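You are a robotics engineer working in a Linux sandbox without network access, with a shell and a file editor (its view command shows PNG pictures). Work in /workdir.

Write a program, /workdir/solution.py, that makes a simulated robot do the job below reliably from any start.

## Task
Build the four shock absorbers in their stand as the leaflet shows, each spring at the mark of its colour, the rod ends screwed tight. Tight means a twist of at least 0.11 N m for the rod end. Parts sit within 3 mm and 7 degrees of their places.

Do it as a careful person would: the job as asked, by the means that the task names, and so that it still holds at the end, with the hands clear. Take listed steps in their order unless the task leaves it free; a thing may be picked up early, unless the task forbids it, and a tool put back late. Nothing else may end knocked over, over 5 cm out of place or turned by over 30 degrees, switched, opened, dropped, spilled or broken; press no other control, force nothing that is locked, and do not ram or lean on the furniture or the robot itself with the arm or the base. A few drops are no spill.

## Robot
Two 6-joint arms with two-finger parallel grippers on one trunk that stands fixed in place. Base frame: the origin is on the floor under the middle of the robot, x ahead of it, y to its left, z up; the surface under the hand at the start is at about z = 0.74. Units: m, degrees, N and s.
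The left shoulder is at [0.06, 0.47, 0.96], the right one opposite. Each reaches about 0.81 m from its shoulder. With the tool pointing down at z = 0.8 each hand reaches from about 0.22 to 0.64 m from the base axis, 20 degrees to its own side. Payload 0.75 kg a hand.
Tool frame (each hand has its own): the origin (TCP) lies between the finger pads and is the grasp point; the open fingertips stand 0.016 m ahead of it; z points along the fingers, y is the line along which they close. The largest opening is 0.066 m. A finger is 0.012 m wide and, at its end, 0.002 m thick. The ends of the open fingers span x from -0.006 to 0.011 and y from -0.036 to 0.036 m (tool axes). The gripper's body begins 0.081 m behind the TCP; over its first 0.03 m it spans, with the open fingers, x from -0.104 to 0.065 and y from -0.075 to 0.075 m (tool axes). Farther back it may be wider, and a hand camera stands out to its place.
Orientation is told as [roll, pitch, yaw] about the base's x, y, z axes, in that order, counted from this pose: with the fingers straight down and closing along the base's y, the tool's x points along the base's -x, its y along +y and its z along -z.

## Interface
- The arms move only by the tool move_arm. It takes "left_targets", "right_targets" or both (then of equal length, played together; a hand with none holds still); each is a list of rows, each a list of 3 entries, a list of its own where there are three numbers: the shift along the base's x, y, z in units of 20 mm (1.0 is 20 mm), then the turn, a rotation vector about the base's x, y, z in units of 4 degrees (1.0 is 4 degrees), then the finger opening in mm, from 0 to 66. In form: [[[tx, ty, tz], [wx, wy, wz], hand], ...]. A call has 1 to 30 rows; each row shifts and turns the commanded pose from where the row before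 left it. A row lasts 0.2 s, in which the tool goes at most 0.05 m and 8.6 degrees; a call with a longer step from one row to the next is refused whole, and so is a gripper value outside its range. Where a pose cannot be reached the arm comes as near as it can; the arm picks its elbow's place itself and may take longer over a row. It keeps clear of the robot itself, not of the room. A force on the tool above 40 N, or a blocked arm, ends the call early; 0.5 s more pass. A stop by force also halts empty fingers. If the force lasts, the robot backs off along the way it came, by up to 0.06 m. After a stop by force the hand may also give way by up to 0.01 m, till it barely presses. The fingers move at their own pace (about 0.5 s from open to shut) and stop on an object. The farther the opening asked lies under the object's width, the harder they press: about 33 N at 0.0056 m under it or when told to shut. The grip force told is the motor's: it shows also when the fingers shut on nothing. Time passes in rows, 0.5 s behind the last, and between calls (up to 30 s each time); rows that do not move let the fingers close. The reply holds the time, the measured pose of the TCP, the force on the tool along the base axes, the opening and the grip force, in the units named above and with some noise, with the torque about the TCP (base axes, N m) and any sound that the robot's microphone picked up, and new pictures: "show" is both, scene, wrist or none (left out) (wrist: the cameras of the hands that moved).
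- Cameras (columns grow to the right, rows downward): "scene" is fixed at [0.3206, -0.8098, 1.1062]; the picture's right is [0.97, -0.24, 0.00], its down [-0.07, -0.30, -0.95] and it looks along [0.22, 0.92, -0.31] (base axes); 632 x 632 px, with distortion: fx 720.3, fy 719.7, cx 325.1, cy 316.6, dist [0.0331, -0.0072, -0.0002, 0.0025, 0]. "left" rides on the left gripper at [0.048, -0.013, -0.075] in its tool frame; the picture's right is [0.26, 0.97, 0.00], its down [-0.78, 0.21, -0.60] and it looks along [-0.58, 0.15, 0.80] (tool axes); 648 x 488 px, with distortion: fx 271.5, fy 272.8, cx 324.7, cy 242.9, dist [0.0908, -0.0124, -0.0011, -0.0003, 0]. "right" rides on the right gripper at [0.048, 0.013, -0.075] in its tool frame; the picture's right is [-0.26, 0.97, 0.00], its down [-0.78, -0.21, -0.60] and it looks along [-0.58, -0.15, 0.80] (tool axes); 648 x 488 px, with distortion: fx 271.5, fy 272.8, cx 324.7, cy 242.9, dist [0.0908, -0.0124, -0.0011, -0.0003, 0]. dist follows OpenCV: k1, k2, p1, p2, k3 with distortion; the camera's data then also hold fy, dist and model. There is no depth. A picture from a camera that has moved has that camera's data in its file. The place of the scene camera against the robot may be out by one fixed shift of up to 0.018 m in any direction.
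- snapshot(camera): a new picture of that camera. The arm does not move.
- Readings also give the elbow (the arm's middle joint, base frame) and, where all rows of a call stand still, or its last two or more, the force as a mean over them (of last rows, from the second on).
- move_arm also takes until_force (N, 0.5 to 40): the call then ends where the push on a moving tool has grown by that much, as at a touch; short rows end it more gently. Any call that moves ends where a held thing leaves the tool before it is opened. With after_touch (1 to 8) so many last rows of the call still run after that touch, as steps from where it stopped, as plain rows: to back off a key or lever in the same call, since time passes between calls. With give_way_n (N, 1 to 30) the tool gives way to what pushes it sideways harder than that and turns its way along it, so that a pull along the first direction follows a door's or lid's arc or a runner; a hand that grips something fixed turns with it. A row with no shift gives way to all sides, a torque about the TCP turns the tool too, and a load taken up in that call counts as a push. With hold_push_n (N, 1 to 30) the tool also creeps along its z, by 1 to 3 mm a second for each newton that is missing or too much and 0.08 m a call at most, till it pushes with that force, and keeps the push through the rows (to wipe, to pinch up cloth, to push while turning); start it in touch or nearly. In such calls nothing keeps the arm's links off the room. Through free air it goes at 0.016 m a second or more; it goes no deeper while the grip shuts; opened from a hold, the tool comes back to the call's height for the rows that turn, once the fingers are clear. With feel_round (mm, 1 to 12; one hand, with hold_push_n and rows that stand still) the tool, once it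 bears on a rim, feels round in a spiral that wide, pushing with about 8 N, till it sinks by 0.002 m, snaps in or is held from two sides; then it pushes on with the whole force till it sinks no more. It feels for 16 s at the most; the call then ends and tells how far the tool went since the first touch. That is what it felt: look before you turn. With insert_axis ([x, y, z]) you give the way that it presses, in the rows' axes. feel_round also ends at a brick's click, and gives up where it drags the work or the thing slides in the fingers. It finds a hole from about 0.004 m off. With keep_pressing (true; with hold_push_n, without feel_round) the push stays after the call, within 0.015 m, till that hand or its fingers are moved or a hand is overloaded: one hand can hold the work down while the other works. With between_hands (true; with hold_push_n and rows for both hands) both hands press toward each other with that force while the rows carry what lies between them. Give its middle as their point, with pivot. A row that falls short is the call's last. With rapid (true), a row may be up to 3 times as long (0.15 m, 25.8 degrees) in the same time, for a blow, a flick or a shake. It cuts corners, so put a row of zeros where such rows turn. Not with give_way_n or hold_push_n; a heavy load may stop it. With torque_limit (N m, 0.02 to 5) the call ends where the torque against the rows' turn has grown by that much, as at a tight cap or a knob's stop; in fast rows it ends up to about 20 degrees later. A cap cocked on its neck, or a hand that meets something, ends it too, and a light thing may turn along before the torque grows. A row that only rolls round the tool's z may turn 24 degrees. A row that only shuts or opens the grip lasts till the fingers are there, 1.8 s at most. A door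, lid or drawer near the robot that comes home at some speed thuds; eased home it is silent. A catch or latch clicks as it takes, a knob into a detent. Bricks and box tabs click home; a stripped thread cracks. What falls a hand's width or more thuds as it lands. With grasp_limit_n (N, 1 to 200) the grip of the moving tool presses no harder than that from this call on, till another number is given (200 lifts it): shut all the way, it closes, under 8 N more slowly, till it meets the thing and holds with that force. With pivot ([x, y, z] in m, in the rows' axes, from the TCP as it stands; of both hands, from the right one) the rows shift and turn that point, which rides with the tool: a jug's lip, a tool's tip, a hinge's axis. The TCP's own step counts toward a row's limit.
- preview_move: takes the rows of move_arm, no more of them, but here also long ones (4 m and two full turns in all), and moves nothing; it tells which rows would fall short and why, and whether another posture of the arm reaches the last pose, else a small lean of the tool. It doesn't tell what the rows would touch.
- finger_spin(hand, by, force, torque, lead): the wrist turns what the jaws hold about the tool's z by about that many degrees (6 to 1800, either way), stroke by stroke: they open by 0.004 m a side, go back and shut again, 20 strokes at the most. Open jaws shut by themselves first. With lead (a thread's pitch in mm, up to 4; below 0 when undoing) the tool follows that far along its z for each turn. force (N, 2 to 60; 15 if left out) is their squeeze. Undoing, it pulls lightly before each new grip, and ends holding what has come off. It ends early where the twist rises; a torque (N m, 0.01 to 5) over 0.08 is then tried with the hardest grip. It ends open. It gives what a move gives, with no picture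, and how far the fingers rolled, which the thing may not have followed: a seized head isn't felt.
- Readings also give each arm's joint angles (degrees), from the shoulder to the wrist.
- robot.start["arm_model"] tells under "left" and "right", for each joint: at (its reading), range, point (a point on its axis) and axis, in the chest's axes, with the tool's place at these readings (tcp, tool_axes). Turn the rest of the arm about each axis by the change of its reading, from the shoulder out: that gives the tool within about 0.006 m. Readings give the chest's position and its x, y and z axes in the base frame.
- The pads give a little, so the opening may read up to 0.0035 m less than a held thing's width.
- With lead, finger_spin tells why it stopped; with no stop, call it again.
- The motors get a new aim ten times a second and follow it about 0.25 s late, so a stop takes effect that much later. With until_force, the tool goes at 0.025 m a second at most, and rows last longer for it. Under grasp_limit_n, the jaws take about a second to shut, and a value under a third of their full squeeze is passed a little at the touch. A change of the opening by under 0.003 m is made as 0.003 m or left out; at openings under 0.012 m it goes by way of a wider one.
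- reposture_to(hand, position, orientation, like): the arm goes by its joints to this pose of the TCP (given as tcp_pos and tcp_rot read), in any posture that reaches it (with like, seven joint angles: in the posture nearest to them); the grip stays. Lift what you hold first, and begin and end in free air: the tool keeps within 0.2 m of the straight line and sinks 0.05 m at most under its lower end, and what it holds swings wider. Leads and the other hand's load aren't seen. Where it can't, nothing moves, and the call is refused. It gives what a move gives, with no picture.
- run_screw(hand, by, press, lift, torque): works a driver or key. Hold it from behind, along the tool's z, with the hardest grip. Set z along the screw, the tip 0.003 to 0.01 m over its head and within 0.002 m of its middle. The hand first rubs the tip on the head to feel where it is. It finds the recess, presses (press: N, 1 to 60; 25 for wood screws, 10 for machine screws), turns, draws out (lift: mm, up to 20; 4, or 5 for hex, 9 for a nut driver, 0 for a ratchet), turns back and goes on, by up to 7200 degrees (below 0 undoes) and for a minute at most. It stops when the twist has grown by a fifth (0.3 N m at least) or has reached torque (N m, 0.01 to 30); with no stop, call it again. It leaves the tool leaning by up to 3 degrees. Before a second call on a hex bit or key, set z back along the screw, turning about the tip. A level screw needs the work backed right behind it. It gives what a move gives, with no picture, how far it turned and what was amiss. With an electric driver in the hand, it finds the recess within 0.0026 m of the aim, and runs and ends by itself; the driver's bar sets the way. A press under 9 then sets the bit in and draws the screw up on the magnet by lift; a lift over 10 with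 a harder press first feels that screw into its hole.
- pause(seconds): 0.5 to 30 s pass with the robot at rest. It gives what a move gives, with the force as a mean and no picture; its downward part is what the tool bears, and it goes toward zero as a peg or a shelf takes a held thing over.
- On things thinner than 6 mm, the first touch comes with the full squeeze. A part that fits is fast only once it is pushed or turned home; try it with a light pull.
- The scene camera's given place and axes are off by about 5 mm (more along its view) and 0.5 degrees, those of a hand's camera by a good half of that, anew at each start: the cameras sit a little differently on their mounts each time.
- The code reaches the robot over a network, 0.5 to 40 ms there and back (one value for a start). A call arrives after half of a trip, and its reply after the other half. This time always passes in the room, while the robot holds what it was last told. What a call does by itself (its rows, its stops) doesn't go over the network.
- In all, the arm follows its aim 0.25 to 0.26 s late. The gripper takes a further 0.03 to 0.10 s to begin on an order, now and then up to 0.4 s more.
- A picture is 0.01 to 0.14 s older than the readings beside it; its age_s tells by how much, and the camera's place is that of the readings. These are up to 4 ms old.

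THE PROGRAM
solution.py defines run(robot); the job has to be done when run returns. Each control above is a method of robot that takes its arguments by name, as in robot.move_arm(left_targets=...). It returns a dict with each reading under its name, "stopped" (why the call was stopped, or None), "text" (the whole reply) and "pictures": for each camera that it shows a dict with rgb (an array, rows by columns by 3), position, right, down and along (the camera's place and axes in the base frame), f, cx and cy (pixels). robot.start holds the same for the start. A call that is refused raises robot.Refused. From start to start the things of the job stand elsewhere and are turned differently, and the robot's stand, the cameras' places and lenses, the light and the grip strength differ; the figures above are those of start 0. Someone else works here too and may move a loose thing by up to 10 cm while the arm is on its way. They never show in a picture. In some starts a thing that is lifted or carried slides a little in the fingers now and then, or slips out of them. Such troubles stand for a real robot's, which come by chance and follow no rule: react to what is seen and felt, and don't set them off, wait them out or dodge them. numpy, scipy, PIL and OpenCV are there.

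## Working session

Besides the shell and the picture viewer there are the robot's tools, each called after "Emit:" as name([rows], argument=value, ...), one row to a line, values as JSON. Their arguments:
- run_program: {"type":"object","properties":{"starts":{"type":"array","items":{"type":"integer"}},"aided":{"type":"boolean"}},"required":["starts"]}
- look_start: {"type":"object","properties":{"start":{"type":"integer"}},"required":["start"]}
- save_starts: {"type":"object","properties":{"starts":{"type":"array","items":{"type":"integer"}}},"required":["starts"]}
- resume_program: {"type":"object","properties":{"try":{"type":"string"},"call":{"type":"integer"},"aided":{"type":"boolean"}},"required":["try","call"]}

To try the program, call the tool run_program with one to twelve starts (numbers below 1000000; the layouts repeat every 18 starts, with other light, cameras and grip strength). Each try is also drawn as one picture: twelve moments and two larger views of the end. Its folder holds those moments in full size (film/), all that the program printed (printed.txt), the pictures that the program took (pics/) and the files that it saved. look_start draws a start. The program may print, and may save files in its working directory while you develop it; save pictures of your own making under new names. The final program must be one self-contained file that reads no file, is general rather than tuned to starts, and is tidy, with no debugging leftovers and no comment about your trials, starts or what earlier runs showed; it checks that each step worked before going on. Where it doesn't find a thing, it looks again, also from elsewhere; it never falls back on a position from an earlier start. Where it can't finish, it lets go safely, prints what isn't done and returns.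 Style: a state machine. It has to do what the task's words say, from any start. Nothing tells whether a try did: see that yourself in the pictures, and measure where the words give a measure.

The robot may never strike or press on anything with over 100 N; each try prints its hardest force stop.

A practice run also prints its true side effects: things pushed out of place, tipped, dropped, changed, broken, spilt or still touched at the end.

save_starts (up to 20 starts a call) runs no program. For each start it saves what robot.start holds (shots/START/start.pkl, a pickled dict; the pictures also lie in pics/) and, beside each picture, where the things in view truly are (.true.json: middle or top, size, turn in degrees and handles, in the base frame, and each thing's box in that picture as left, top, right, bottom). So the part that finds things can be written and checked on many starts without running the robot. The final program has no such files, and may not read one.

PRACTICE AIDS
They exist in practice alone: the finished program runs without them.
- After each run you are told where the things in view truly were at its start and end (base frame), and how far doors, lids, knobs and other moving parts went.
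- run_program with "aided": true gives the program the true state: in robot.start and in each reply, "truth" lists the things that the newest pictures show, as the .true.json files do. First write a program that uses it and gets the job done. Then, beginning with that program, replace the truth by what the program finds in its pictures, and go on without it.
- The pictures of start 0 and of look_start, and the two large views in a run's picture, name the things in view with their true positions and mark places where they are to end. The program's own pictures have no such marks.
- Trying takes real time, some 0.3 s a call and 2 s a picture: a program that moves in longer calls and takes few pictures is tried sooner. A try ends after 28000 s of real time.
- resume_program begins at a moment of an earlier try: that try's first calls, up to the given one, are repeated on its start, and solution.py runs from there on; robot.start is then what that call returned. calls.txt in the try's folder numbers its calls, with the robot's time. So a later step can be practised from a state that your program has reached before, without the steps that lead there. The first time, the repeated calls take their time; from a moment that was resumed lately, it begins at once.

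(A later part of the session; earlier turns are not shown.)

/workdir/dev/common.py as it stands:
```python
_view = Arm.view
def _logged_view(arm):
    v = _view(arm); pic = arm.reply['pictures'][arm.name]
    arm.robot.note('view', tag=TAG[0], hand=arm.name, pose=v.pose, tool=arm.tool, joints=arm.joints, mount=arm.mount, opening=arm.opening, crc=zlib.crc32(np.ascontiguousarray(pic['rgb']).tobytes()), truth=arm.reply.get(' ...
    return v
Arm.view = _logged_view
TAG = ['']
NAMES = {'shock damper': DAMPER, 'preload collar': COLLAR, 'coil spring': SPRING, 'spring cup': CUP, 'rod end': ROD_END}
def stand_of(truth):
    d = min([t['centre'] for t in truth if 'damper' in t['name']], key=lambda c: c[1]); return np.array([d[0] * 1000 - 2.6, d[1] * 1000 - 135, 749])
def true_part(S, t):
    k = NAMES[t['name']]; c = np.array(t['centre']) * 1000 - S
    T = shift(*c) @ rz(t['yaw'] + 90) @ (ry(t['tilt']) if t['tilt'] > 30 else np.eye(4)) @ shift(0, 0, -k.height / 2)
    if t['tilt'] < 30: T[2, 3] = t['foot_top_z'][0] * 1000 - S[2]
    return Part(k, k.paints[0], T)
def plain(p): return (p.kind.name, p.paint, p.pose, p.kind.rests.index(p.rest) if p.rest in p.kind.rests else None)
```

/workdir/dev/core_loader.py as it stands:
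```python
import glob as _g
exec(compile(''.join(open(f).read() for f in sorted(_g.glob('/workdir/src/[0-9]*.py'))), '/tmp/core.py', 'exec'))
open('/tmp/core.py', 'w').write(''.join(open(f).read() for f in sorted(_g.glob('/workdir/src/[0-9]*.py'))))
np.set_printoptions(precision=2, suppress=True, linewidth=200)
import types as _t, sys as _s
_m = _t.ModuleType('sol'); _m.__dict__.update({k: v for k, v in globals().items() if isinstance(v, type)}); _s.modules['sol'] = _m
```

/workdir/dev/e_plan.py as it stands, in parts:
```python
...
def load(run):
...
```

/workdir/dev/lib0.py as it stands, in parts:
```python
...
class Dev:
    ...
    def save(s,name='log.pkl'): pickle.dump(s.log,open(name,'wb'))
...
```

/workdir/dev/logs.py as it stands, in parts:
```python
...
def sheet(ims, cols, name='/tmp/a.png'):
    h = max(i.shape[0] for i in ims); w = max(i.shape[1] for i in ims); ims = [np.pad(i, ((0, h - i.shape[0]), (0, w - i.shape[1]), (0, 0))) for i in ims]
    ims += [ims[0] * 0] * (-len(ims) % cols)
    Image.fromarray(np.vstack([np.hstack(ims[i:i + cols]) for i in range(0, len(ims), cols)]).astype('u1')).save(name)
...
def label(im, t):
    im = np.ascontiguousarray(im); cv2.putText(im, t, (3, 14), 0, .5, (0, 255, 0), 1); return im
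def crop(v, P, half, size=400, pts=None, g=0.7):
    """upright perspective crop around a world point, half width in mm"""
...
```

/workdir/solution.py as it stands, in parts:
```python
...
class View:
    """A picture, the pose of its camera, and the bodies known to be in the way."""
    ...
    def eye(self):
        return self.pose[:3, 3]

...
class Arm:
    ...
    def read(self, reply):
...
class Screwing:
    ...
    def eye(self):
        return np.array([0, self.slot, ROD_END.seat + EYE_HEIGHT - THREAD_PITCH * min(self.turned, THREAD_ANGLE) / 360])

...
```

Emit:
run_program(starts=[901,906,909,912,915,917,914,908,902,905,911,916])

```text
start 901: the program ran to its end; ended at 2228 s after 1284 calls; force stops 0; side effects: none; picture: runs/044_start901/film.png
truly, at the start (base frame, m): shock damper middle [0.489, 0.146, 0.766], turned -90.0 degrees; preload collar middle [0.588, -0.039, 0.753], turned -73.0 degrees; coil spring middle [0.589, -0.107, 0.778], turned -40.0 degrees; spring cup middle [0.352, -0.001, 0.756], turned 27.0 degrees; shock damper middle [0.489, 0.194, 0.766], turned -90.0 degrees; preload collar middle [0.377, 0.136, 0.753], turned -149.0 degrees; coil spring middle [0.53, -0.142, 0.778], turned -84.0 degrees; spring cup middle [0.37, 0.08, 0.756], turned 88.0 degrees; shock damper middle [0.489, 0.242, 0.766], turned -90.0 degrees; preload collar middle [0.372, 0.242, 0.753], turned -90.0 degrees; coil spring middle [0.58, -0.227, 0.778], turned 150.0 degrees; spring cup middle [0.495, -0.229, 0.756], turned -69.0 degrees; shock damper middle [0.489, 0.29, 0.766], turned -90.0 degrees; preload collar middle [0.41, 0.256, 0.753], turned 179.0 degrees; coil spring middle [0.595, -0.349, 0.769], turned -142.0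 degrees; spring cup middle [0.333, -0.314, 0.747], turned 151.0 degrees
truly, at the end (base frame, m): shock damper middle [0.493, 0.084, 0.811], turned -98.0 degrees; preload collar middle [0.483, -0.06, 0.785], turned -60.0 degrees; coil spring middle [0.493, 0.084, 0.819], turned -94.0 degrees; spring cup middle [0.493, 0.084, 0.849], turned -3.0 degrees; shock damper middle [0.483, -0.06, 0.811], turned -97.0 degrees; preload collar middle [0.486, -0.012, 0.785], turned -81.0 degrees; coil spring middle [0.49, 0.036, 0.819], turned -149.0 degrees; spring cup middle [0.49, 0.036, 0.849], turned -50.0 degrees; shock damper middle [0.49, 0.036, 0.811], turned -96.0 degrees; preload collar middle [0.49, 0.036, 0.785], turned -113.0 degrees; coil spring middle [0.486, -0.012, 0.819], turned 89.0 degrees; spring cup middle [0.483, -0.06, 0.849], turned -65.0 degrees; shock damper middle [0.487, -0.012, 0.811], turned -95.0 degrees; preload collar middle [0.493, 0.084, 0.785], turned 99.0 degrees; coil spring middle [0.483, -0.059, 0.819], turned -94.0 degrees; spring cup middle [0.486, -0.012, 0.849], turned 104.0 degrees
Shock absorber 1: built, and tight after 6.3 turns with 0.20 N m at the wrist.
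Shock absorber 2: built, and tight after 6.5 turns with 0.23 N m at the wrist.
Shock absorber 3: built, and tight after 6.4 turns with 0.20 N m at the wrist.
Shock absorber 4: built, and tight after 6.4 turns with 0.20 N m at the wrist.

start 906: the program ran to its end; ended at 2067 s after 1234 calls; force stops 0; side effects: none; picture: runs/044_start906/film.png
truly, at the start (base frame, m): shock damper middle [0.489, 0.146, 0.766], turned -90.0 degrees; preload collar middle [0.583, -0.061, 0.753], turned -73.0 degrees; coil spring middle [0.552, -0.124, 0.778], turned -90.0 degrees; spring cup middle [0.578, 0.125, 0.756], turned 165.0 degrees; shock damper middle [0.489, 0.194, 0.766], turned -90.0 degrees; preload collar middle [0.359, 0.104, 0.753], turned 102.0 degrees; coil spring middle [0.578, -0.16, 0.778], turned -84.0 degrees; spring cup middle [0.346, -0.084, 0.756], turned -60.0 degrees; shock damper middle [0.489, 0.242, 0.766], turned -90.0 degrees; preload collar middle [0.402, 0.248, 0.753], turned 173.0 degrees; coil spring middle [0.552, -0.22, 0.778], turned -90.0 degrees; spring cup middle [0.639, -0.232, 0.75], turned 69.0 degrees; shock damper middle [0.489, 0.29, 0.766], turned -90.0 degrees; preload collar middle [0.372, 0.29, 0.753], turned -90.0 degrees; coil spring middle [0.589, -0.364, 0.769], turned -114.0 degrees; spring cup middle [0.533, -0.33, 0.747], turned -179.0 degrees
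truly, at the end (base frame, m): shock damper middle [0.488, 0.083, 0.811], turned -94.0 degrees; preload collar middle [0.486, -0.061, 0.785], turned -45.0 degrees; coil spring middle [0.487, 0.083, 0.819], turned -146.0 degrees; spring cup middle [0.487, -0.013, 0.849], turned -143.0 degrees; shock damper middle [0.487, -0.013, 0.811], turned -93.0 degrees; preload collar middle [0.488, 0.083, 0.785], turned -55.0 degrees; coil spring middle [0.487, 0.035, 0.819], turned -95.0 degrees; spring cup middle [0.487, 0.035, 0.849], turned 8.0 degrees; shock damper middle [0.487, 0.035, 0.811], turned -93.0 degrees; preload collar middle [0.487, 0.035, 0.785], turned 176.0 degrees; coil spring middle [0.486, -0.061, 0.819], turned -94.0 degrees; spring cup middle [0.488, 0.084, 0.849], turned 55.0 degrees; shock damper middle [0.487, -0.061, 0.811], turned -94.0 degrees; preload collar middle [0.487, -0.013, 0.785], turned -12.0 degrees; coil spring middle [0.486, -0.012, 0.819], turned -157.0 degrees; spring cup middle [0.486, -0.061, 0.849], turned 106.0 degrees
Shock absorber 1: built, and tight after 6.3 turns with 0.21 N m at the wrist.
Shock absorber 2: built, and tight after 6.4 turns with 0.21 N m at the wrist.
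Shock absorber 3: built, and tight after 6.4 turns with 0.22 N m at the wrist.
Shock absorber 4: built, and tight after 6.4 turns with 0.23 N m at the wrist.

start 909: the program ran to its end; ended at 2094 s after 1199 calls; force stops 0; side effects: none; picture: runs/044_start909/film.png
truly, at the start (base frame, m): shock damper middle [0.489, 0.146, 0.766], turned -90.0 degrees; preload collar middle [0.39, -0.092, 0.753], turned -174.0 degrees; coil spring middle [0.572, -0.044, 0.778], turned 38.0 degrees; spring cup middle [0.352, -0.05, 0.756], turned -169.0 degrees; shock damper middle [0.489, 0.194, 0.766], turned -90.0 degrees; preload collar middle [0.374, 0.021, 0.753], turned 27.0 degrees; coil spring middle [0.573, -0.147, 0.778], turned 75.0 degrees; spring cup middle [0.461, -0.156, 0.756], turned -6.0 degrees; shock damper middle [0.489, 0.242, 0.766], turned -90.0 degrees; preload collar middle [0.372, 0.242, 0.753], turned -90.0 degrees; coil spring middle [0.595, -0.222, 0.778], turned 84.0 degrees; spring cup middle [0.472, -0.22, 0.756], turned -90.0 degrees; shock damper middle [0.489, 0.29, 0.766], turned -90.0 degrees; preload collar middle [0.372, 0.29, 0.753], turned -90.0 degrees; coil spring middle [0.526, -0.33, 0.751], turned -180.0 degrees; spring cup middle [0.344, -0.345, 0.747], turned -27.0 degrees
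truly, at the end (base frame, m): shock damper middle [0.488, 0.083, 0.811], turned -94.0 degrees; preload collar middle [0.488, 0.083, 0.785], turned 140.0 degrees; coil spring middle [0.488, 0.084, 0.819], turned -21.0 degrees; spring cup middle [0.486, -0.061, 0.849], turned 82.0 degrees; shock damper middle [0.487, -0.061, 0.811], turned -94.0 degrees; preload collar middle [0.486, -0.061, 0.785], turned 89.0 degrees; coil spring middle [0.487, 0.035, 0.819], turned 25.0 degrees; spring cup middle [0.488, 0.084, 0.849], turned -33.0 degrees; shock damper middle [0.487, -0.013, 0.811], turned -94.0 degrees; preload collar middle [0.487, -0.013, 0.785], turned -162.0 degrees; coil spring middle [0.486, -0.061, 0.819], turned 135.0 degrees; spring cup middle [0.487, 0.035, 0.849], turned -51.0 degrees; shock damper middle [0.488, 0.035, 0.811], turned -94.0 degrees; preload collar middle [0.487, 0.035, 0.785], turned 2.0 degrees; coil spring middle [0.487, -0.013, 0.819], turned -99.0 degrees; spring cup middle [0.487, -0.012, 0.849], turned -17.0 degrees
Shock absorber 1: built, and tight after 6.3 turns with 0.21 N m at the wrist.
Shock absorber 2: built, and tight after 6.4 turns with 0.20 N m at the wrist.
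Shock absorber 3: built, and tight after 6.4 turns with 0.20 N m at the wrist.
Shock absorber 4: built, and tight after 6.4 turns with 0.21 N m at the wrist.

start 912: the program ran to its end; ended at 2077 s after 1205 calls; force stops 0; side effects: none; picture: runs/044_start912/film.png
truly, at the start (base frame, m): shock damper middle [0.439, 0.196, 0.766], turned -90.0 degrees; preload collar middle [0.307, -0.09, 0.753], turned -32.0 degrees; coil spring middle [0.529, 0.006, 0.778], turned 16.0 degrees; spring cup middle [0.298, -0.012, 0.756], turned 67.0 degrees; shock damper middle [0.439, 0.244, 0.766], turned -90.0 degrees; preload collar middle [0.314, 0.153, 0.753], turned 51.0 degrees; coil spring middle [0.495, -0.096, 0.778], turned -113.0 degrees; spring cup middle [0.441, -0.098, 0.756], turned 83.0 degrees; shock damper middle [0.439, 0.292, 0.766], turned -90.0 degrees; preload collar middle [0.339, 0.299, 0.753], turned -100.0 degrees; coil spring middle [0.502, -0.17, 0.778], turned -90.0 degrees; spring cup middle [0.542, -0.173, 0.756], turned -19.0 degrees; shock damper middle [0.439, 0.34, 0.766], turned -90.0 degrees; preload collar middle [0.322, 0.34, 0.753], turned -90.0 degrees; coil spring middle [0.472, -0.209, 0.778], turned 1.0 degrees; spring cup middle [0.332, -0.223, 0.756], turned -13.0 degrees
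truly, at the end (base frame, m): shock damper middle [0.437, 0.037, 0.811], turned -94.0 degrees; preload collar middle [0.437, 0.133, 0.785], turned 2.0 degrees; coil spring middle [0.437, 0.133, 0.819], turned 110.0 degrees; spring cup middle [0.437, 0.037, 0.849], turned 163.0 degrees; shock damper middle [0.437, -0.011, 0.811], turned -94.0 degrees; preload collar middle [0.436, -0.011, 0.785], turned -17.0 degrees; coil spring middle [0.437, 0.085, 0.819], turned -98.0 degrees; spring cup middle [0.436, -0.011, 0.849], turned 58.0 degrees; shock damper middle [0.437, 0.085, 0.811], turned -93.0 degrees; preload collar middle [0.437, 0.085, 0.785], turned -168.0 degrees; coil spring middle [0.437, 0.038, 0.819], turned -6.0 degrees; spring cup middle [0.437, 0.133, 0.849], turned 52.0 degrees; shock damper middle [0.437, 0.133, 0.811], turned -94.0 degrees; preload collar middle [0.437, 0.037, 0.785], turned -13.0 degrees; coil spring middle [0.436, -0.011, 0.819], turned 6.0 degrees; spring cup middle [0.437, 0.085, 0.849], turned -144.0 degrees
Shock absorber 1: built, and tight after 6.3 turns with 0.20 N m at the wrist.
Shock absorber 2: built, and tight after 6.3 turns with 0.22 N m at the wrist.
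Shock absorber 3: built, and tight after 6.3 turns with 0.22 N m at the wrist.
Shock absorber 4: built, and tight after 6.3 turns with 0.22 N m at the wrist.

start 915: the program ran to its end; ended at 2091 s after 1243 calls; force stops 0; side effects: none; picture: runs/044_start915/film.png
truly, at the start (base frame, m): shock damper middle [0.439, 0.146, 0.766], turned -90.0 degrees; preload collar middle [0.302, 0.034, 0.753], turned 55.0 degrees; coil spring middle [0.538, -0.131, 0.778], turned 164.0 degrees; spring cup middle [0.363, 0.056, 0.756], turned 118.0 degrees; shock damper middle [0.439, 0.194, 0.766], turned -90.0 degrees; preload collar middle [0.526, 0.186, 0.753], turned 110.0 degrees; coil spring middle [0.454, -0.157, 0.778], turned 176.0 degrees; spring cup middle [0.302, -0.142, 0.756], turned -68.0 degrees; shock damper middle [0.439, 0.242, 0.766], turned -90.0 degrees; preload collar middle [0.322, 0.242, 0.753], turned -90.0 degrees; coil spring middle [0.485, -0.231, 0.778], turned -40.0 degrees; spring cup middle [0.381, -0.218, 0.756], turned 45.0 degrees; shock damper middle [0.439, 0.29, 0.766], turned -90.0 degrees; preload collar middle [0.322, 0.29, 0.753], turned -90.0 degrees; coil spring middle [0.559, -0.25, 0.778], turned 173.0 degrees; spring cup middle [0.556, -0.308, 0.747], turned 145.0 degrees
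truly, at the end (base frame, m): shock damper middle [0.437, -0.013, 0.811], turned -94.0 degrees; preload collar middle [0.436, -0.061, 0.785], turned 73.0 degrees; coil spring middle [0.438, 0.084, 0.819], turned 107.0 degrees; spring cup middle [0.438, 0.084, 0.849], turned 114.0 degrees; shock damper middle [0.436, -0.061, 0.811], turned -93.0 degrees; preload collar middle [0.438, 0.084, 0.785], turned 49.0 degrees; coil spring middle [0.437, 0.036, 0.819], turned -170.0 degrees; spring cup middle [0.436, -0.061, 0.849], turned -152.0 degrees; shock damper middle [0.438, 0.083, 0.811], turned -94.0 degrees; preload collar middle [0.437, 0.035, 0.785], turned -164.0 degrees; coil spring middle [0.436, -0.061, 0.819], turned 33.0 degrees; spring cup middle [0.437, -0.013, 0.849], turned -143.0 degrees; shock damper middle [0.437, 0.035, 0.811], turned -94.0 degrees; preload collar middle [0.437, -0.013, 0.785], turned 1.0 degrees; coil spring middle [0.437, -0.013, 0.819], turned 159.0 degrees; spring cup middle [0.437, 0.035, 0.849], turned 86.0 degrees
Shock absorber 1: built, and tight after 6.3 turns with 0.24 N m at the wrist.
Shock absorber 2: built, and tight after 6.4 turns with 0.23 N m at the wrist.
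Shock absorber 3: built, and tight after 6.3 turns with 0.20 N m at the wrist.
Shock absorber 4: built, and tight after 6.3 turns with 0.21 N m at the wrist.

start 917: the program ran to its end; ended at 2049 s after 1210 calls; force stops 0; side effects: none; picture: runs/044_start917/film.png
truly, at the start (base frame, m): shock damper middle [0.489, 0.146, 0.766], turned -90.0 degrees; preload collar middle [0.388, -0.043, 0.753], turned 144.0 degrees; coil spring middle [0.589, -0.082, 0.778], turned 171.0 degrees; spring cup middle [0.391, 0.186, 0.756], turned -79.0 degrees; shock damper middle [0.489, 0.194, 0.766], turned -90.0 degrees; preload collar middle [0.592, 0.115, 0.753], turned 165.0 degrees; coil spring middle [0.536, -0.137, 0.778], turned 75.0 degrees; spring cup middle [0.353, -0.127, 0.756], turned 48.0 degrees; shock damper middle [0.489, 0.242, 0.766], turned -90.0 degrees; preload collar middle [0.372, 0.242, 0.753], turned -90.0 degrees; coil spring middle [0.515, -0.226, 0.778], turned -77.0 degrees; spring cup middle [0.611, -0.227, 0.756], turned -88.0 degrees; shock damper middle [0.489, 0.29, 0.766], turned -90.0 degrees; preload collar middle [0.372, 0.29, 0.753], turned -90.0 degrees; coil spring middle [0.64, -0.325, 0.769], turned 91.0 degrees; spring cup middle [0.349, -0.272, 0.756], turned 127.0 degrees
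truly, at the end (base frame, m): shock damper middle [0.488, 0.083, 0.811], turned -94.0 degrees; preload collar middle [0.486, -0.061, 0.785], turned -151.0 degrees; coil spring middle [0.488, 0.083, 0.819], turned 101.0 degrees; spring cup middle [0.487, -0.061, 0.849], turned -122.0 degrees; shock damper middle [0.487, -0.061, 0.811], turned -94.0 degrees; preload collar middle [0.488, 0.083, 0.785], turned -153.0 degrees; coil spring middle [0.488, 0.036, 0.819], turned 19.0 degrees; spring cup middle [0.488, 0.083, 0.849], turned 69.0 degrees; shock damper middle [0.487, -0.013, 0.811], turned -93.0 degrees; preload collar middle [0.488, 0.036, 0.785], turned -94.0 degrees; coil spring middle [0.486, -0.061, 0.819], turned -110.0 degrees; spring cup middle [0.487, -0.013, 0.849], turned -31.0 degrees; shock damper middle [0.488, 0.035, 0.811], turned -93.0 degrees; preload collar middle [0.487, -0.013, 0.785], turned -9.0 degrees; coil spring middle [0.487, -0.013, 0.819], turned 53.0 degrees; spring cup middle [0.488, 0.036, 0.849], turned -30.0 degrees
Shock absorber 1: built, and tight after 6.3 turns with 0.20 N m at the wrist.
Shock absorber 2: built, and tight after 6.4 turns with 0.20 N m at the wrist.
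Shock absorber 3: built, and tight after 6.4 turns with 0.20 N m at the wrist.
Shock absorber 4: built, and tight after 6.3 turns with 0.20 N m at the wrist.

start 914: the program ran to its end; ended at 2094 s after 1230 calls; force stops 0; side effects: none; picture: runs/044_start914/film.png
truly, at the start (base frame, m): shock damper middle [0.489, 0.146, 0.766], turned -90.0 degrees; preload collar middle [0.578, -0.003, 0.753], turned 4.0 degrees; coil spring middle [0.574, -0.056, 0.778], turned 22.0 degrees; spring cup middle [0.402, 0.061, 0.756], turned 31.0 degrees; shock damper middle [0.489, 0.194, 0.766], turned -90.0 degrees; preload collar middle [0.359, 0.123, 0.753], turned 149.0 degrees; coil spring middle [0.531, -0.121, 0.778], turned 17.0 degrees; spring cup middle [0.577, -0.137, 0.756], turned -130.0 degrees; shock damper middle [0.489, 0.242, 0.766], turned -90.0 degrees; preload collar middle [0.392, 0.24, 0.753], turned -23.0 degrees; coil spring middle [0.571, -0.239, 0.778], turned -72.0 degrees; spring cup middle [0.343, -0.215, 0.756], turned 85.0 degrees; shock damper middle [0.489, 0.29, 0.766], turned -90.0 degrees; preload collar middle [0.372, 0.29, 0.753], turned -90.0 degrees; coil spring middle [0.621, -0.269, 0.778], turned -135.0 degrees; spring cup middle [0.425, -0.258, 0.756], turned -23.0 degrees
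truly, at the end (base frame, m): shock damper middle [0.488, 0.083, 0.811], turned -94.0 degrees; preload collar middle [0.487, 0.035, 0.785], turned 25.0 degrees; coil spring middle [0.487, 0.083, 0.819], turned -51.0 degrees; spring cup middle [0.486, -0.061, 0.849], turned 29.0 degrees; shock damper middle [0.487, -0.061, 0.811], turned -94.0 degrees; preload collar middle [0.486, -0.061, 0.785], turned 127.0 degrees; coil spring middle [0.487, 0.036, 0.819], turned -39.0 degrees; spring cup middle [0.488, 0.083, 0.849], turned -83.0 degrees; shock damper middle [0.487, 0.035, 0.811], turned -94.0 degrees; preload collar middle [0.487, 0.083, 0.785], turned -52.0 degrees; coil spring middle [0.486, -0.06, 0.819], turned -76.0 degrees; spring cup middle [0.486, -0.013, 0.849], turned 13.0 degrees; shock damper middle [0.487, -0.013, 0.811], turned -94.0 degrees; preload collar middle [0.487, -0.013, 0.785], turned -14.0 degrees; coil spring middle [0.486, -0.013, 0.819], turned -50.0 degrees; spring cup middle [0.487, 0.035, 0.849], turned -173.0 degrees
Shock absorber 1: built, and tight after 6.3 turns with 0.21 N m at the wrist.
Shock absorber 2: built, and tight after 6.4 turns with 0.22 N m at the wrist.
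Shock absorber 3: built, and tight after 6.4 turns with 0.20 N m at the wrist.
Shock absorber 4: built, and tight after 6.3 turns with 0.20 N m at the wrist.

start 908: the program ran to its end; ended at 2094 s after 1242 calls; force stops 0; side effects: none; picture: runs/044_start908/film.png
truly, at the start (base frame, m): shock damper middle [0.489, 0.146, 0.766], turned -90.0 degrees; preload collar middle [0.566, 0.002, 0.753], turned -111.0 degrees; coil spring middle [0.51, -0.124, 0.778], turned -9.0 degrees; spring cup middle [0.37, 0.043, 0.756], turned -24.0 degrees; shock damper middle [0.489, 0.194, 0.766], turned -90.0 degrees; preload collar middle [0.362, 0.088, 0.753], turned 91.0 degrees; coil spring middle [0.583, -0.18, 0.778], turned -38.0 degrees; spring cup middle [0.565, -0.075, 0.756], turned 25.0 degrees; shock damper middle [0.489, 0.242, 0.766], turned -90.0 degrees; preload collar middle [0.372, 0.242, 0.753], turned -90.0 degrees; coil spring middle [0.583, -0.226, 0.778], turned -153.0 degrees; spring cup middle [0.444, -0.219, 0.756], turned 57.0 degrees; shock damper middle [0.489, 0.29, 0.766], turned -90.0 degrees; preload collar middle [0.372, 0.29, 0.753], turned -90.0 degrees; coil spring middle [0.523, -0.249, 0.778], turned -127.0 degrees; spring cup middle [0.524, -0.359, 0.747], turned -104.0 degrees
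truly, at the end (base frame, m): shock damper middle [0.494, 0.084, 0.811], turned -99.0 degrees; preload collar middle [0.489, 0.036, 0.785], turned -84.0 degrees; coil spring middle [0.493, 0.085, 0.819], turned -82.0 degrees; spring cup middle [0.486, -0.011, 0.849], turned -95.0 degrees; shock damper middle [0.482, -0.059, 0.811], turned -98.0 degrees; preload collar middle [0.481, -0.059, 0.785], turned 6.0 degrees; coil spring middle [0.49, 0.037, 0.819], turned -97.0 degrees; spring cup middle [0.493, 0.085, 0.849], turned -12.0 degrees; shock damper middle [0.49, 0.037, 0.811], turned -98.0 degrees; preload collar middle [0.494, 0.084, 0.785], turned -169.0 degrees; coil spring middle [0.485, -0.011, 0.819], turned -161.0 degrees; spring cup middle [0.49, 0.036, 0.849], turned 99.0 degrees; shock damper middle [0.486, -0.011, 0.811], turned -93.0 degrees; preload collar middle [0.485, -0.011, 0.785], turned -13.0 degrees; coil spring middle [0.481, -0.059, 0.819], turned -115.0 degrees; spring cup middle [0.481, -0.059, 0.849], turned -120.0 degrees
Shock absorber 1: built, and tight after 6.2 turns with 0.21 N m at the wrist.
Shock absorber 2: built, and tight after 6.4 turns with 0.20 N m at the wrist.
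Shock absorber 3: built, and tight after 6.4 turns with 0.20 N m at the wrist.
Shock absorber 4: built, and tight after 6.4 turns with 0.21 N m at the wrist.

start 902: the program ran to its end; ended at 2033 s after 1182 calls; force stops 0; side effects: none; picture: runs/044_start902/film.png
truly, at the start (base frame, m): shock damper middle [0.439, 0.146, 0.766], turned -90.0 degrees; preload collar middle [0.308, 0.012, 0.753], turned 11.0 degrees; coil spring middle [0.515, -0.042, 0.778], turned -107.0 degrees; spring cup middle [0.327, -0.094, 0.756], turned 4.0 degrees; shock damper middle [0.439, 0.194, 0.766], turned -90.0 degrees; preload collar middle [0.327, 0.116, 0.753], turned 14.0 degrees; coil spring middle [0.523, -0.102, 0.778], turned 124.0 degrees; spring cup middle [0.33, -0.135, 0.756], turned 120.0 degrees; shock damper middle [0.439, 0.242, 0.766], turned -90.0 degrees; preload collar middle [0.358, 0.246, 0.753], turned -42.0 degrees; coil spring middle [0.462, -0.21, 0.778], turned -129.0 degrees; spring cup middle [0.384, -0.225, 0.756], turned 57.0 degrees; shock damper middle [0.439, 0.29, 0.766], turned -90.0 degrees; preload collar middle [0.291, 0.271, 0.753], turned 79.0 degrees; coil spring middle [0.455, -0.314, 0.769], turned 5.0 degrees; spring cup middle [0.562, -0.314, 0.747], turned -42.0 degrees
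truly, at the end (base frame, m): shock damper middle [0.437, -0.012, 0.811], turned -93.0 degrees; preload collar middle [0.437, 0.036, 0.785], turned 126.0 degrees; coil spring middle [0.437, 0.084, 0.819], turned 146.0 degrees; spring cup middle [0.438, 0.035, 0.849], turned 76.0 degrees; shock damper middle [0.437, -0.061, 0.811], turned -90.0 degrees; preload collar middle [0.437, -0.061, 0.785], turned -50.0 degrees; coil spring middle [0.437, 0.036, 0.819], turned 54.0 degrees; spring cup middle [0.438, 0.083, 0.849], turned -141.0 degrees; shock damper middle [0.437, 0.035, 0.811], turned -92.0 degrees; preload collar middle [0.437, -0.013, 0.785], turned -90.0 degrees; coil spring middle [0.437, -0.013, 0.819], turned -48.0 degrees; spring cup middle [0.437, -0.013, 0.849], turned -141.0 degrees; shock damper middle [0.438, 0.083, 0.811], turned -94.0 degrees; preload collar middle [0.437, 0.083, 0.785], turned -134.0 degrees; coil spring middle [0.436, -0.061, 0.819], turned 50.0 degrees; spring cup middle [0.437, -0.061, 0.849], turned -91.0 degrees
Shock absorber 1: built, and tight after 6.3 turns with 0.21 N m at the wrist.
Shock absorber 2: built, and tight after 6.4 turns with 0.20 N m at the wrist.
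Shock absorber 3: built, and tight after 6.4 turns with 0.22 N m at the wrist.
Shock absorber 4: built, and tight after 6.3 turns with 0.24 N m at the wrist.

start 905: the program ran to its end; ended at 2098 s after 1250 calls; force stops 0; side effects: none; picture: runs/044_start905/film.png
truly, at the start (base frame, m): shock damper middle [0.489, 0.146, 0.766], turned -90.0 degrees; preload collar middle [0.347, 0.011, 0.753], turned 39.0 degrees; coil spring middle [0.555, -0.007, 0.778], turned 174.0 degrees; spring cup middle [0.369, 0.075, 0.756], turned 42.0 degrees; shock damper middle [0.489, 0.194, 0.766], turned -90.0 degrees; preload collar middle [0.372, 0.194, 0.753], turned -90.0 degrees; coil spring middle [0.521, -0.145, 0.778], turned 30.0 degrees; spring cup middle [0.355, -0.053, 0.756], turned -42.0 degrees; shock damper middle [0.489, 0.242, 0.766], turned -90.0 degrees; preload collar middle [0.368, 0.281, 0.753], turned -87.0 degrees; coil spring middle [0.552, -0.22, 0.778], turned -90.0 degrees; spring cup middle [0.427, -0.246, 0.756], turned 126.0 degrees; shock damper middle [0.489, 0.29, 0.766], turned -90.0 degrees; coil spring middle [0.552, -0.268, 0.778], turned -90.0 degrees; spring cup middle [0.543, -0.355, 0.747], turned 20.0 degrees; rod end middle [0.414, -0.051, 0.754], turned 145.0 degrees
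truly, at the end (base frame, m): shock damper middle [0.488, 0.083, 0.811], turned -94.0 degrees; preload collar middle [0.484, -0.061, 0.785], turned 17.0 degrees; coil spring middle [0.487, 0.036, 0.819], turned 0.0 degrees; spring cup middle [0.484, -0.061, 0.849], turned -67.0 degrees; shock damper middle [0.487, 0.035, 0.811], turned -94.0 degrees; preload collar middle [0.488, 0.083, 0.785], turned 158.0 degrees; coil spring middle [0.488, 0.083, 0.819], turned -39.0 degrees; spring cup middle [0.486, -0.013, 0.849], turned -76.0 degrees; shock damper middle [0.486, -0.013, 0.811], turned -94.0 degrees; preload collar middle [0.487, 0.035, 0.785], turned -11.0 degrees; coil spring middle [0.486, -0.013, 0.819], turned -12.0 degrees; spring cup middle [0.488, 0.084, 0.849], turned -4.0 degrees; shock damper middle [0.485, -0.061, 0.811], turned -95.0 degrees; preload collar middle [0.486, -0.013, 0.785], turned -29.0 degrees; coil spring middle [0.484, -0.061, 0.819], turned -166.0 degrees; spring cup middle [0.487, 0.036, 0.849], turned -18.0 degrees
Shock absorber 1: built, and tight after 6.4 turns with 0.21 N m at the wrist.
Shock absorber 2: built, and tight after 6.4 turns with 0.21 N m at the wrist.
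Shock absorber 3: built, and tight after 6.3 turns with 0.23 N m at the wrist.
Shock absorber 4: built, and tight after 6.4 turns with 0.21 N m at the wrist.

start 911: the program ran to its end; ended at 2011 s after 1182 calls; force stops 0; side effects: none; picture: runs/044_start911/film.png
truly, at the start (base frame, m): shock damper middle [0.439, 0.146, 0.766], turned -90.0 degrees; preload collar middle [0.302, 0.063, 0.753], turned 141.0 degrees; coil spring middle [0.523, -0.15, 0.778], turned 162.0 degrees; spring cup middle [0.536, 0.029, 0.756], turned -35.0 degrees; shock damper middle [0.439, 0.194, 0.766], turned -90.0 degrees; preload collar middle [0.353, -0.023, 0.753], turned 54.0 degrees; coil spring middle [0.453, -0.171, 0.778], turned -136.0 degrees; spring cup middle [0.392, -0.172, 0.756], turned -120.0 degrees; shock damper middle [0.439, 0.242, 0.766], turned -90.0 degrees; preload collar middle [0.322, 0.242, 0.753], turned -90.0 degrees; coil spring middle [0.502, -0.22, 0.778], turned -90.0 degrees; spring cup middle [0.547, -0.221, 0.756], turned -94.0 degrees; shock damper middle [0.439, 0.29, 0.766], turned -90.0 degrees; preload collar middle [0.295, 0.286, 0.753], turned 19.0 degrees; coil spring middle [0.415, -0.362, 0.769], turned -37.0 degrees; spring cup middle [0.328, -0.313, 0.747], turned 27.0 degrees
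truly, at the end (base frame, m): shock damper middle [0.438, 0.035, 0.811], turned -93.0 degrees; preload collar middle [0.438, 0.083, 0.785], turned 116.0 degrees; coil spring middle [0.438, 0.036, 0.819], turned 69.0 degrees; spring cup middle [0.438, 0.083, 0.849], turned -99.0 degrees; shock damper middle [0.437, -0.061, 0.811], turned -94.0 degrees; preload collar middle [0.437, -0.06, 0.785], turned -164.0 degrees; coil spring middle [0.438, 0.083, 0.819], turned 124.0 degrees; spring cup middle [0.437, -0.061, 0.849], turned 125.0 degrees; shock damper middle [0.438, -0.012, 0.811], turned -93.0 degrees; preload collar middle [0.438, 0.035, 0.785], turned -162.0 degrees; coil spring middle [0.437, -0.061, 0.819], turned -76.0 degrees; spring cup middle [0.438, 0.036, 0.849], turned -40.0 degrees; shock damper middle [0.438, 0.083, 0.811], turned -94.0 degrees; preload collar middle [0.437, -0.013, 0.785], turned 110.0 degrees; coil spring middle [0.437, -0.013, 0.819], turned -70.0 degrees; spring cup middle [0.437, -0.013, 0.849], turned -76.0 degrees
Shock absorber 1: built, and tight after 6.3 turns with 0.21 N m at the wrist.
Shock absorber 2: built, and tight after 6.4 turns with 0.22 N m at the wrist.
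Shock absorber 3: built, and tight after 6.3 turns with 0.21 N m at the wrist.
Shock absorber 4: built, and tight after 6.4 turns with 0.23 N m at the wrist.

start 916: the program ran to its end; ended at 2315 s after 1416 calls; force stops 0; side effects: none; picture: runs/044_start916/film.png
truly, at the start (base frame, m): shock damper middle [0.489, 0.196, 0.766], turned -90.0 degrees; preload collar middle [0.575, 0.183, 0.753], turned -110.0 degrees; coil spring middle [0.552, -0.074, 0.778], turned -90.0 degrees; spring cup middle [0.399, -0.028, 0.756], turned 47.0 degrees; shock damper middle [0.489, 0.244, 0.766], turned -90.0 degrees; preload collar middle [0.403, 0.136, 0.753], turned 27.0 degrees; coil spring middle [0.542, -0.14, 0.778], turned 90.0 degrees; spring cup middle [0.415, 0.092, 0.756], turned -69.0 degrees; shock damper middle [0.489, 0.292, 0.766], turned -90.0 degrees; preload collar middle [0.372, 0.292, 0.753], turned -90.0 degrees; coil spring middle [0.552, -0.192, 0.778], turned -73.0 degrees; spring cup middle [0.472, -0.17, 0.756], turned -90.0 degrees; shock damper middle [0.489, 0.34, 0.766], turned -90.0 degrees; preload collar middle [0.372, 0.34, 0.753], turned -90.0 degrees; coil spring middle [0.51, -0.321, 0.769], turned -138.0 degrees; spring cup middle [0.431, -0.358, 0.747], turned 45.0 degrees
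truly, at the end (base frame, m): shock damper middle [0.487, 0.085, 0.811], turned -94.0 degrees; preload collar middle [0.487, 0.085, 0.785], turned -24.0 degrees; coil spring middle [0.487, 0.134, 0.819], turned -61.0 degrees; spring cup middle [0.487, 0.085, 0.849], turned 71.0 degrees; shock damper middle [0.487, -0.011, 0.811], turned -91.0 degrees; preload collar middle [0.487, 0.133, 0.785], turned 27.0 degrees; coil spring middle [0.487, 0.086, 0.819], turned 36.0 degrees; spring cup middle [0.487, -0.011, 0.849], turned -97.0 degrees; shock damper middle [0.487, 0.133, 0.811], turned -93.0 degrees; preload collar middle [0.487, 0.037, 0.785], turned -112.0 degrees; coil spring middle [0.487, -0.01, 0.819], turned -176.0 degrees; spring cup middle [0.487, 0.133, 0.849], turned -105.0 degrees; shock damper middle [0.487, 0.037, 0.811], turned -94.0 degrees; preload collar middle [0.487, -0.01, 0.785], turned -11.0 degrees; coil spring middle [0.487, 0.037, 0.819], turned -178.0 degrees; spring cup middle [0.487, 0.037, 0.849], turned 4.0 degrees
Shock absorber 1: built, and tight after 6.3 turns with 0.20 N m at the wrist.
Shock absorber 2: built, and tight after 6.4 turns with 0.20 N m at the wrist.
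Shock absorber 3: built, and tight after 6.3 turns with 0.20 N m at the wrist.
Shock absorber 4: built, and tight after 6.3 turns with 0.21 N m at the wrist.
```

```bash
cd /workdir
cat > /tmp/p5.py <<'E'
exec(open('/workdir/dev/logs.py').read())
start={901:(489,146),906:(489,146),909:(489,146),912:(439,196),915:(439,146),917:(489,146),914:(489,146),908:(489,146),902:(439,146),905:(489,146),911:(439,146),916:(489,196)}
end={901:[(493,84,-98),(483,-60,-97),(490,36,-96),(487,-12,-95)],906:[(488,83,-94),(487,-13,-93),(487,35,-93),(487,-61,-94)],
909:[(488,83,-94),(487,-61,-94),(487,-13,-94),(488,35,-94)],912:[(437,37,-94),(437,-11,-94),(437,85,-93),(437,133,-94)],
915:[(437,-13,-94),(436,-61,-93),(438,83,-94),(437,35,-94)],917:[(488,83,-94),(487,-61,-94),(487,-13,-93),(488,35,-93)],
914:[(488,83,-94),(487,-61,-94),(487,35,-94),(487,-13,-94)],908:[(494,84,-99),(482,-59,-98),(490,37,-98),(486,-11,-93)],
902:[(437,-12,-93),(437,-61,-90),(437,35,-92),(438,83,-94)],905:[(488,83,-94),(487,35,-94),(486,-13,-94),(485,-61,-95)],
911:[(438,35,-93),(437,-61,-94),(438,-12,-93),(438,83,-94)],916:[(487,85,-94),(487,-11,-91),(487,133,-93),(487,37,-94)]}
ims=[]
for s in sorted(start):
    e=np.array(sorted(end[s],key=lambda r:r[1]),float)
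    nom=np.array([[start[s][0]-2,start[s][1]-135+k] for k in(-72,-24,24,72)])
    k=np.polyfit(e[:,1],e[:,0],1); turn=-np.degrees(np.arctan(k[0]))
    run=f'/workdir/runs/044_start{s}'
    fs=sorted(glob.glob(run+'/pics/*_right.json')+glob.glob(run+'/pics/*_left.json'),key=lambda f:int(os.path.basename(f).split('_')[0]))
    seq=''
    for f in fs:
        d=json.load(open(f)); z=d['position'][2]*1000-749
        seq+=('S' if 228<z<262 and d['along'][2]<-0.6 else '.')
    print(s,'shift %.1f turn %.1f rel yaw %.1f'%(np.linalg.norm(e[:,:2]-nom,axis=1).max(),turn,abs(e[:,2]+90-turn).max()),seq)
    d['rgb']=np.array(Image.open(f[:-4]+'png').convert('RGB'))
    T=np.eye(4); T[:3,:3]=np.array([d['right'],d['down'],d['along']]).T; T[:3,3]=np.array(d['position'])*1000
    ims.append(label(crop(View(d,T),np.array([*e[:,:2].mean(0),824.]),115,400),f'{s} '+os.path.basename(f)[:-5]))
sheet(ims,4)
E
export OMP_NUM_THREADS=1; python /tmp/p5.py; cmp solution.py runs/044_start901/solution.py && echo same
```

```text
901 shift 6.1 turn -3.9 rel yaw 4.1 ............SSSSS.SSSSS.SSSS..................S..S..S...................S..S.......................S.....S.S..S..
902 shift 1.0 turn -0.4 rel yaw 3.6 ............SSSSSSSSSS.SSSSS...............S..S..S............S..S...S..S..S..S...S..S.SSSS.........SS.S..S..SS.
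905 shift 2.0 turn -1.2 rel yaw 3.8 ............S.SSS.SSSSS..SSS...........................S......S..S..S...S..S..S..S...S.............S.....S..SS.
906 shift 1.0 turn -0.4 rel yaw 3.6 ............S.SSSSSSS.S.SSSS....................S.....S..S...S..S.....S......S..S......S.............S..S..S..SS.
908 shift 7.1 turn -4.8 rel yaw 4.2 ............S.SSSSSSSSSS.SSS.....................S..S..S...S.....S..S...S..S..S..SS...............S..S..S..S..
909 shift 1.0 turn -0.5 rel yaw 3.5 ............S.SSSSSSSSSS.SSS..................S..S......S..S..S......S...S..S.SSSS..S..S..............S........S..
911 shift 1.4 turn -0.4 rel yaw 3.6 ............SSSSSSSSSSSSSSSS...............S..S..S..S......S..S..S.....SSSS..S..S......S............SSS.....SS.S..S..SS.
912 shift 0.0 turn 0.0 rel yaw 4.0 ............SS.SSSSSSSSSSSS................S..S..S......S..S..S.....S...S..S..S..S........SSSS..........S..S..SS.SS.
914 shift 1.0 turn -0.4 rel yaw 3.6 ............S.SSSSSSSS.SSSSSS.....................S..S..S...S.....S..S...S..S..S..S....................S..S..S..SS.
915 shift 1.0 turn -0.7 rel yaw 3.3 ............S..SSSSSSSSSSSSS........................S...S.....S.........S..S..S...S.................SS....S..SS.
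916 shift 0.0 turn 0.0 rel yaw 4.0 ............SS.S.SSSSSSSS.SS..................S.........S..S..S.........S..S..S......................S..S..SS.
917 shift 1.0 turn -0.5 rel yaw 3.5 ............SSSSSSSSSS.SSSSS...............S.............S..S..S..S...S..S..S......S..........S..S..S..S..
same
```

View /tmp/a.png

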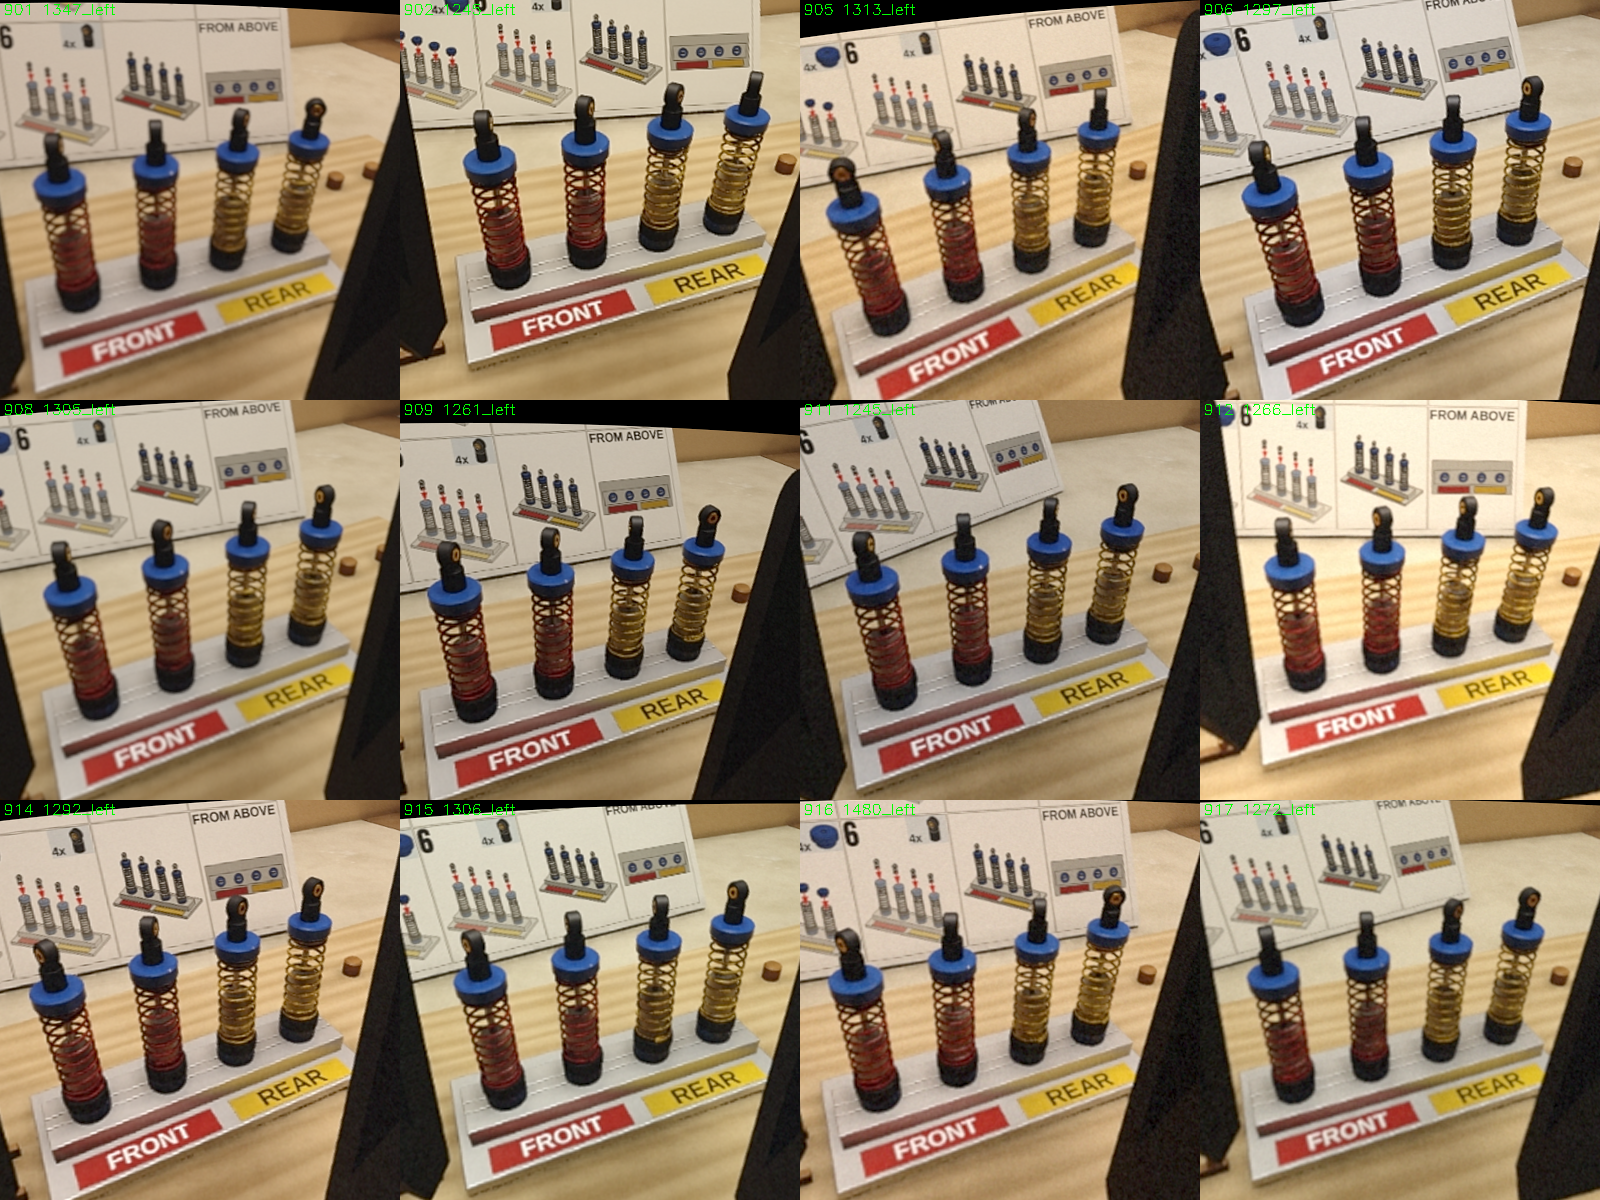

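```bash
cd /workdir; python - <<'E'
import glob,os,json,numpy as np,re
from PIL import Image, ImageDraw
W,H=400,301
sheet=Image.new('RGB',(4*W,4*H))
def pics(run): return sorted(glob.glob(run+'/pics/*_right.json')+glob.glob(run+'/pics/*_left.json'),key=lambda f:int(os.path.basename(f).split('_')[0]))
for r,s in enumerate((902,909,911,912)):
    fs=pics(f'runs/044_start{s}')
    seq=''
    for f in fs:
        d=json.load(open(f)); z=d['position'][2]*1000-749
        seq+=('S' if 228<z<262 and d['along'][2]<-0.6 else '.')
    a=seq.index('SSSS',40)
    for c,i in enumerate((a-2,a-1,a+4,a+5)):
        im=Image.open(fs[i][:-4]+'png').convert('RGB').resize((W,H))
        ImageDraw.Draw(im).text((4,4),f'{s} {os.path.basename(fs[i])}',fill=(0,255,0))
        sheet.paste(im,(c*W,r*H))
    print(s,[os.path.basename(f)[:-5] for f in fs[a-3:a+7]])
sheet.save('/tmp/a.png')
for run in ('044_start916','043_start736'):
    print(run,[os.path.basename(f)[:-5].replace('_right','r').replace('_left','l') for f in pics('runs/'+run)[28:]])
E
```

```text
902 ['602_right', '604_right', '620_right', '621_right', '622_right', '624_left', '625_left', '628_right', '636_right', '638_right']
909 ['499_right', '500_right', '519_right', '520_right', '521_right', '522_right', '523_right', '524_right', '538_right', '539_right']
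911 ['441_right', '444_right', '461_right', '463_right', '464_right', '466_right', '467_right', '468_right', '476_right', '478_right']
912 ['620_right', '623_right', '637_right', '638_right', '639_right', '640_right', '642_left', '644_right', '653_right', '654_right']
044_start916 ['044l', '061l', '062l', '078l', '086l', '088l', '109l', '117l', '118l', '135l', '146l', '147l', '163l', '164l', '173l', '176l', '201l', '211l', '212l', '238l', '248l', '250l', '273l', '280l', '281l', '302l', '304r', '312r', '314r', '333r', '342r', '344r', '366r', '376r', '378r', '396r', '406r', '407r', '422l', '429l', '431l', '449l', '450l', '459l', '460l', '479r', '488r', '490r', '513l', '522l', '523l', '543r', '551r', '552r', '553r', '554r', '570r', '571r', '579r', '581r', '598r', '609r', '610r', '624l', '634l', '635l', '649r', '657r', '659r', '676r', '677r', '719r', '1068r', '1070l', '1164l', '1221l', '1222l', '1310l', '1364l', '1365l', '1444l', '1480l']
043_start736 ['043l', '057l', '058l', '076l', '087l', '088l', '104l', '115l', '116l', '133l', '142l', '143l', '164l', '165l', '174l', '177l', '204l', '212l', '215l', '239l', '249l', '250l', '274l', '283l', '284l', '305l', '308r', '316r', '318r', '344r', '353r', '356r', '378r', '386r', '388r', '407r', '417r', '419r', '433l', '442l', '444l', '463l', '465l', '473l', '474l', '492r', '500r', '502r', '520l', '528l', '529l', '551r', '560r', '561r', '562r', '564r', '581r', '582r', '591r', '593r', '609r', '617r', '618r', '632r', '640r', '642r', '657l', '667l', '668l', '683l', '685r', '788r', '840r', '842l', '952l', '1007l', '1008l', '1097l', '1138l', '1139l', '1238l', '1284l']
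```

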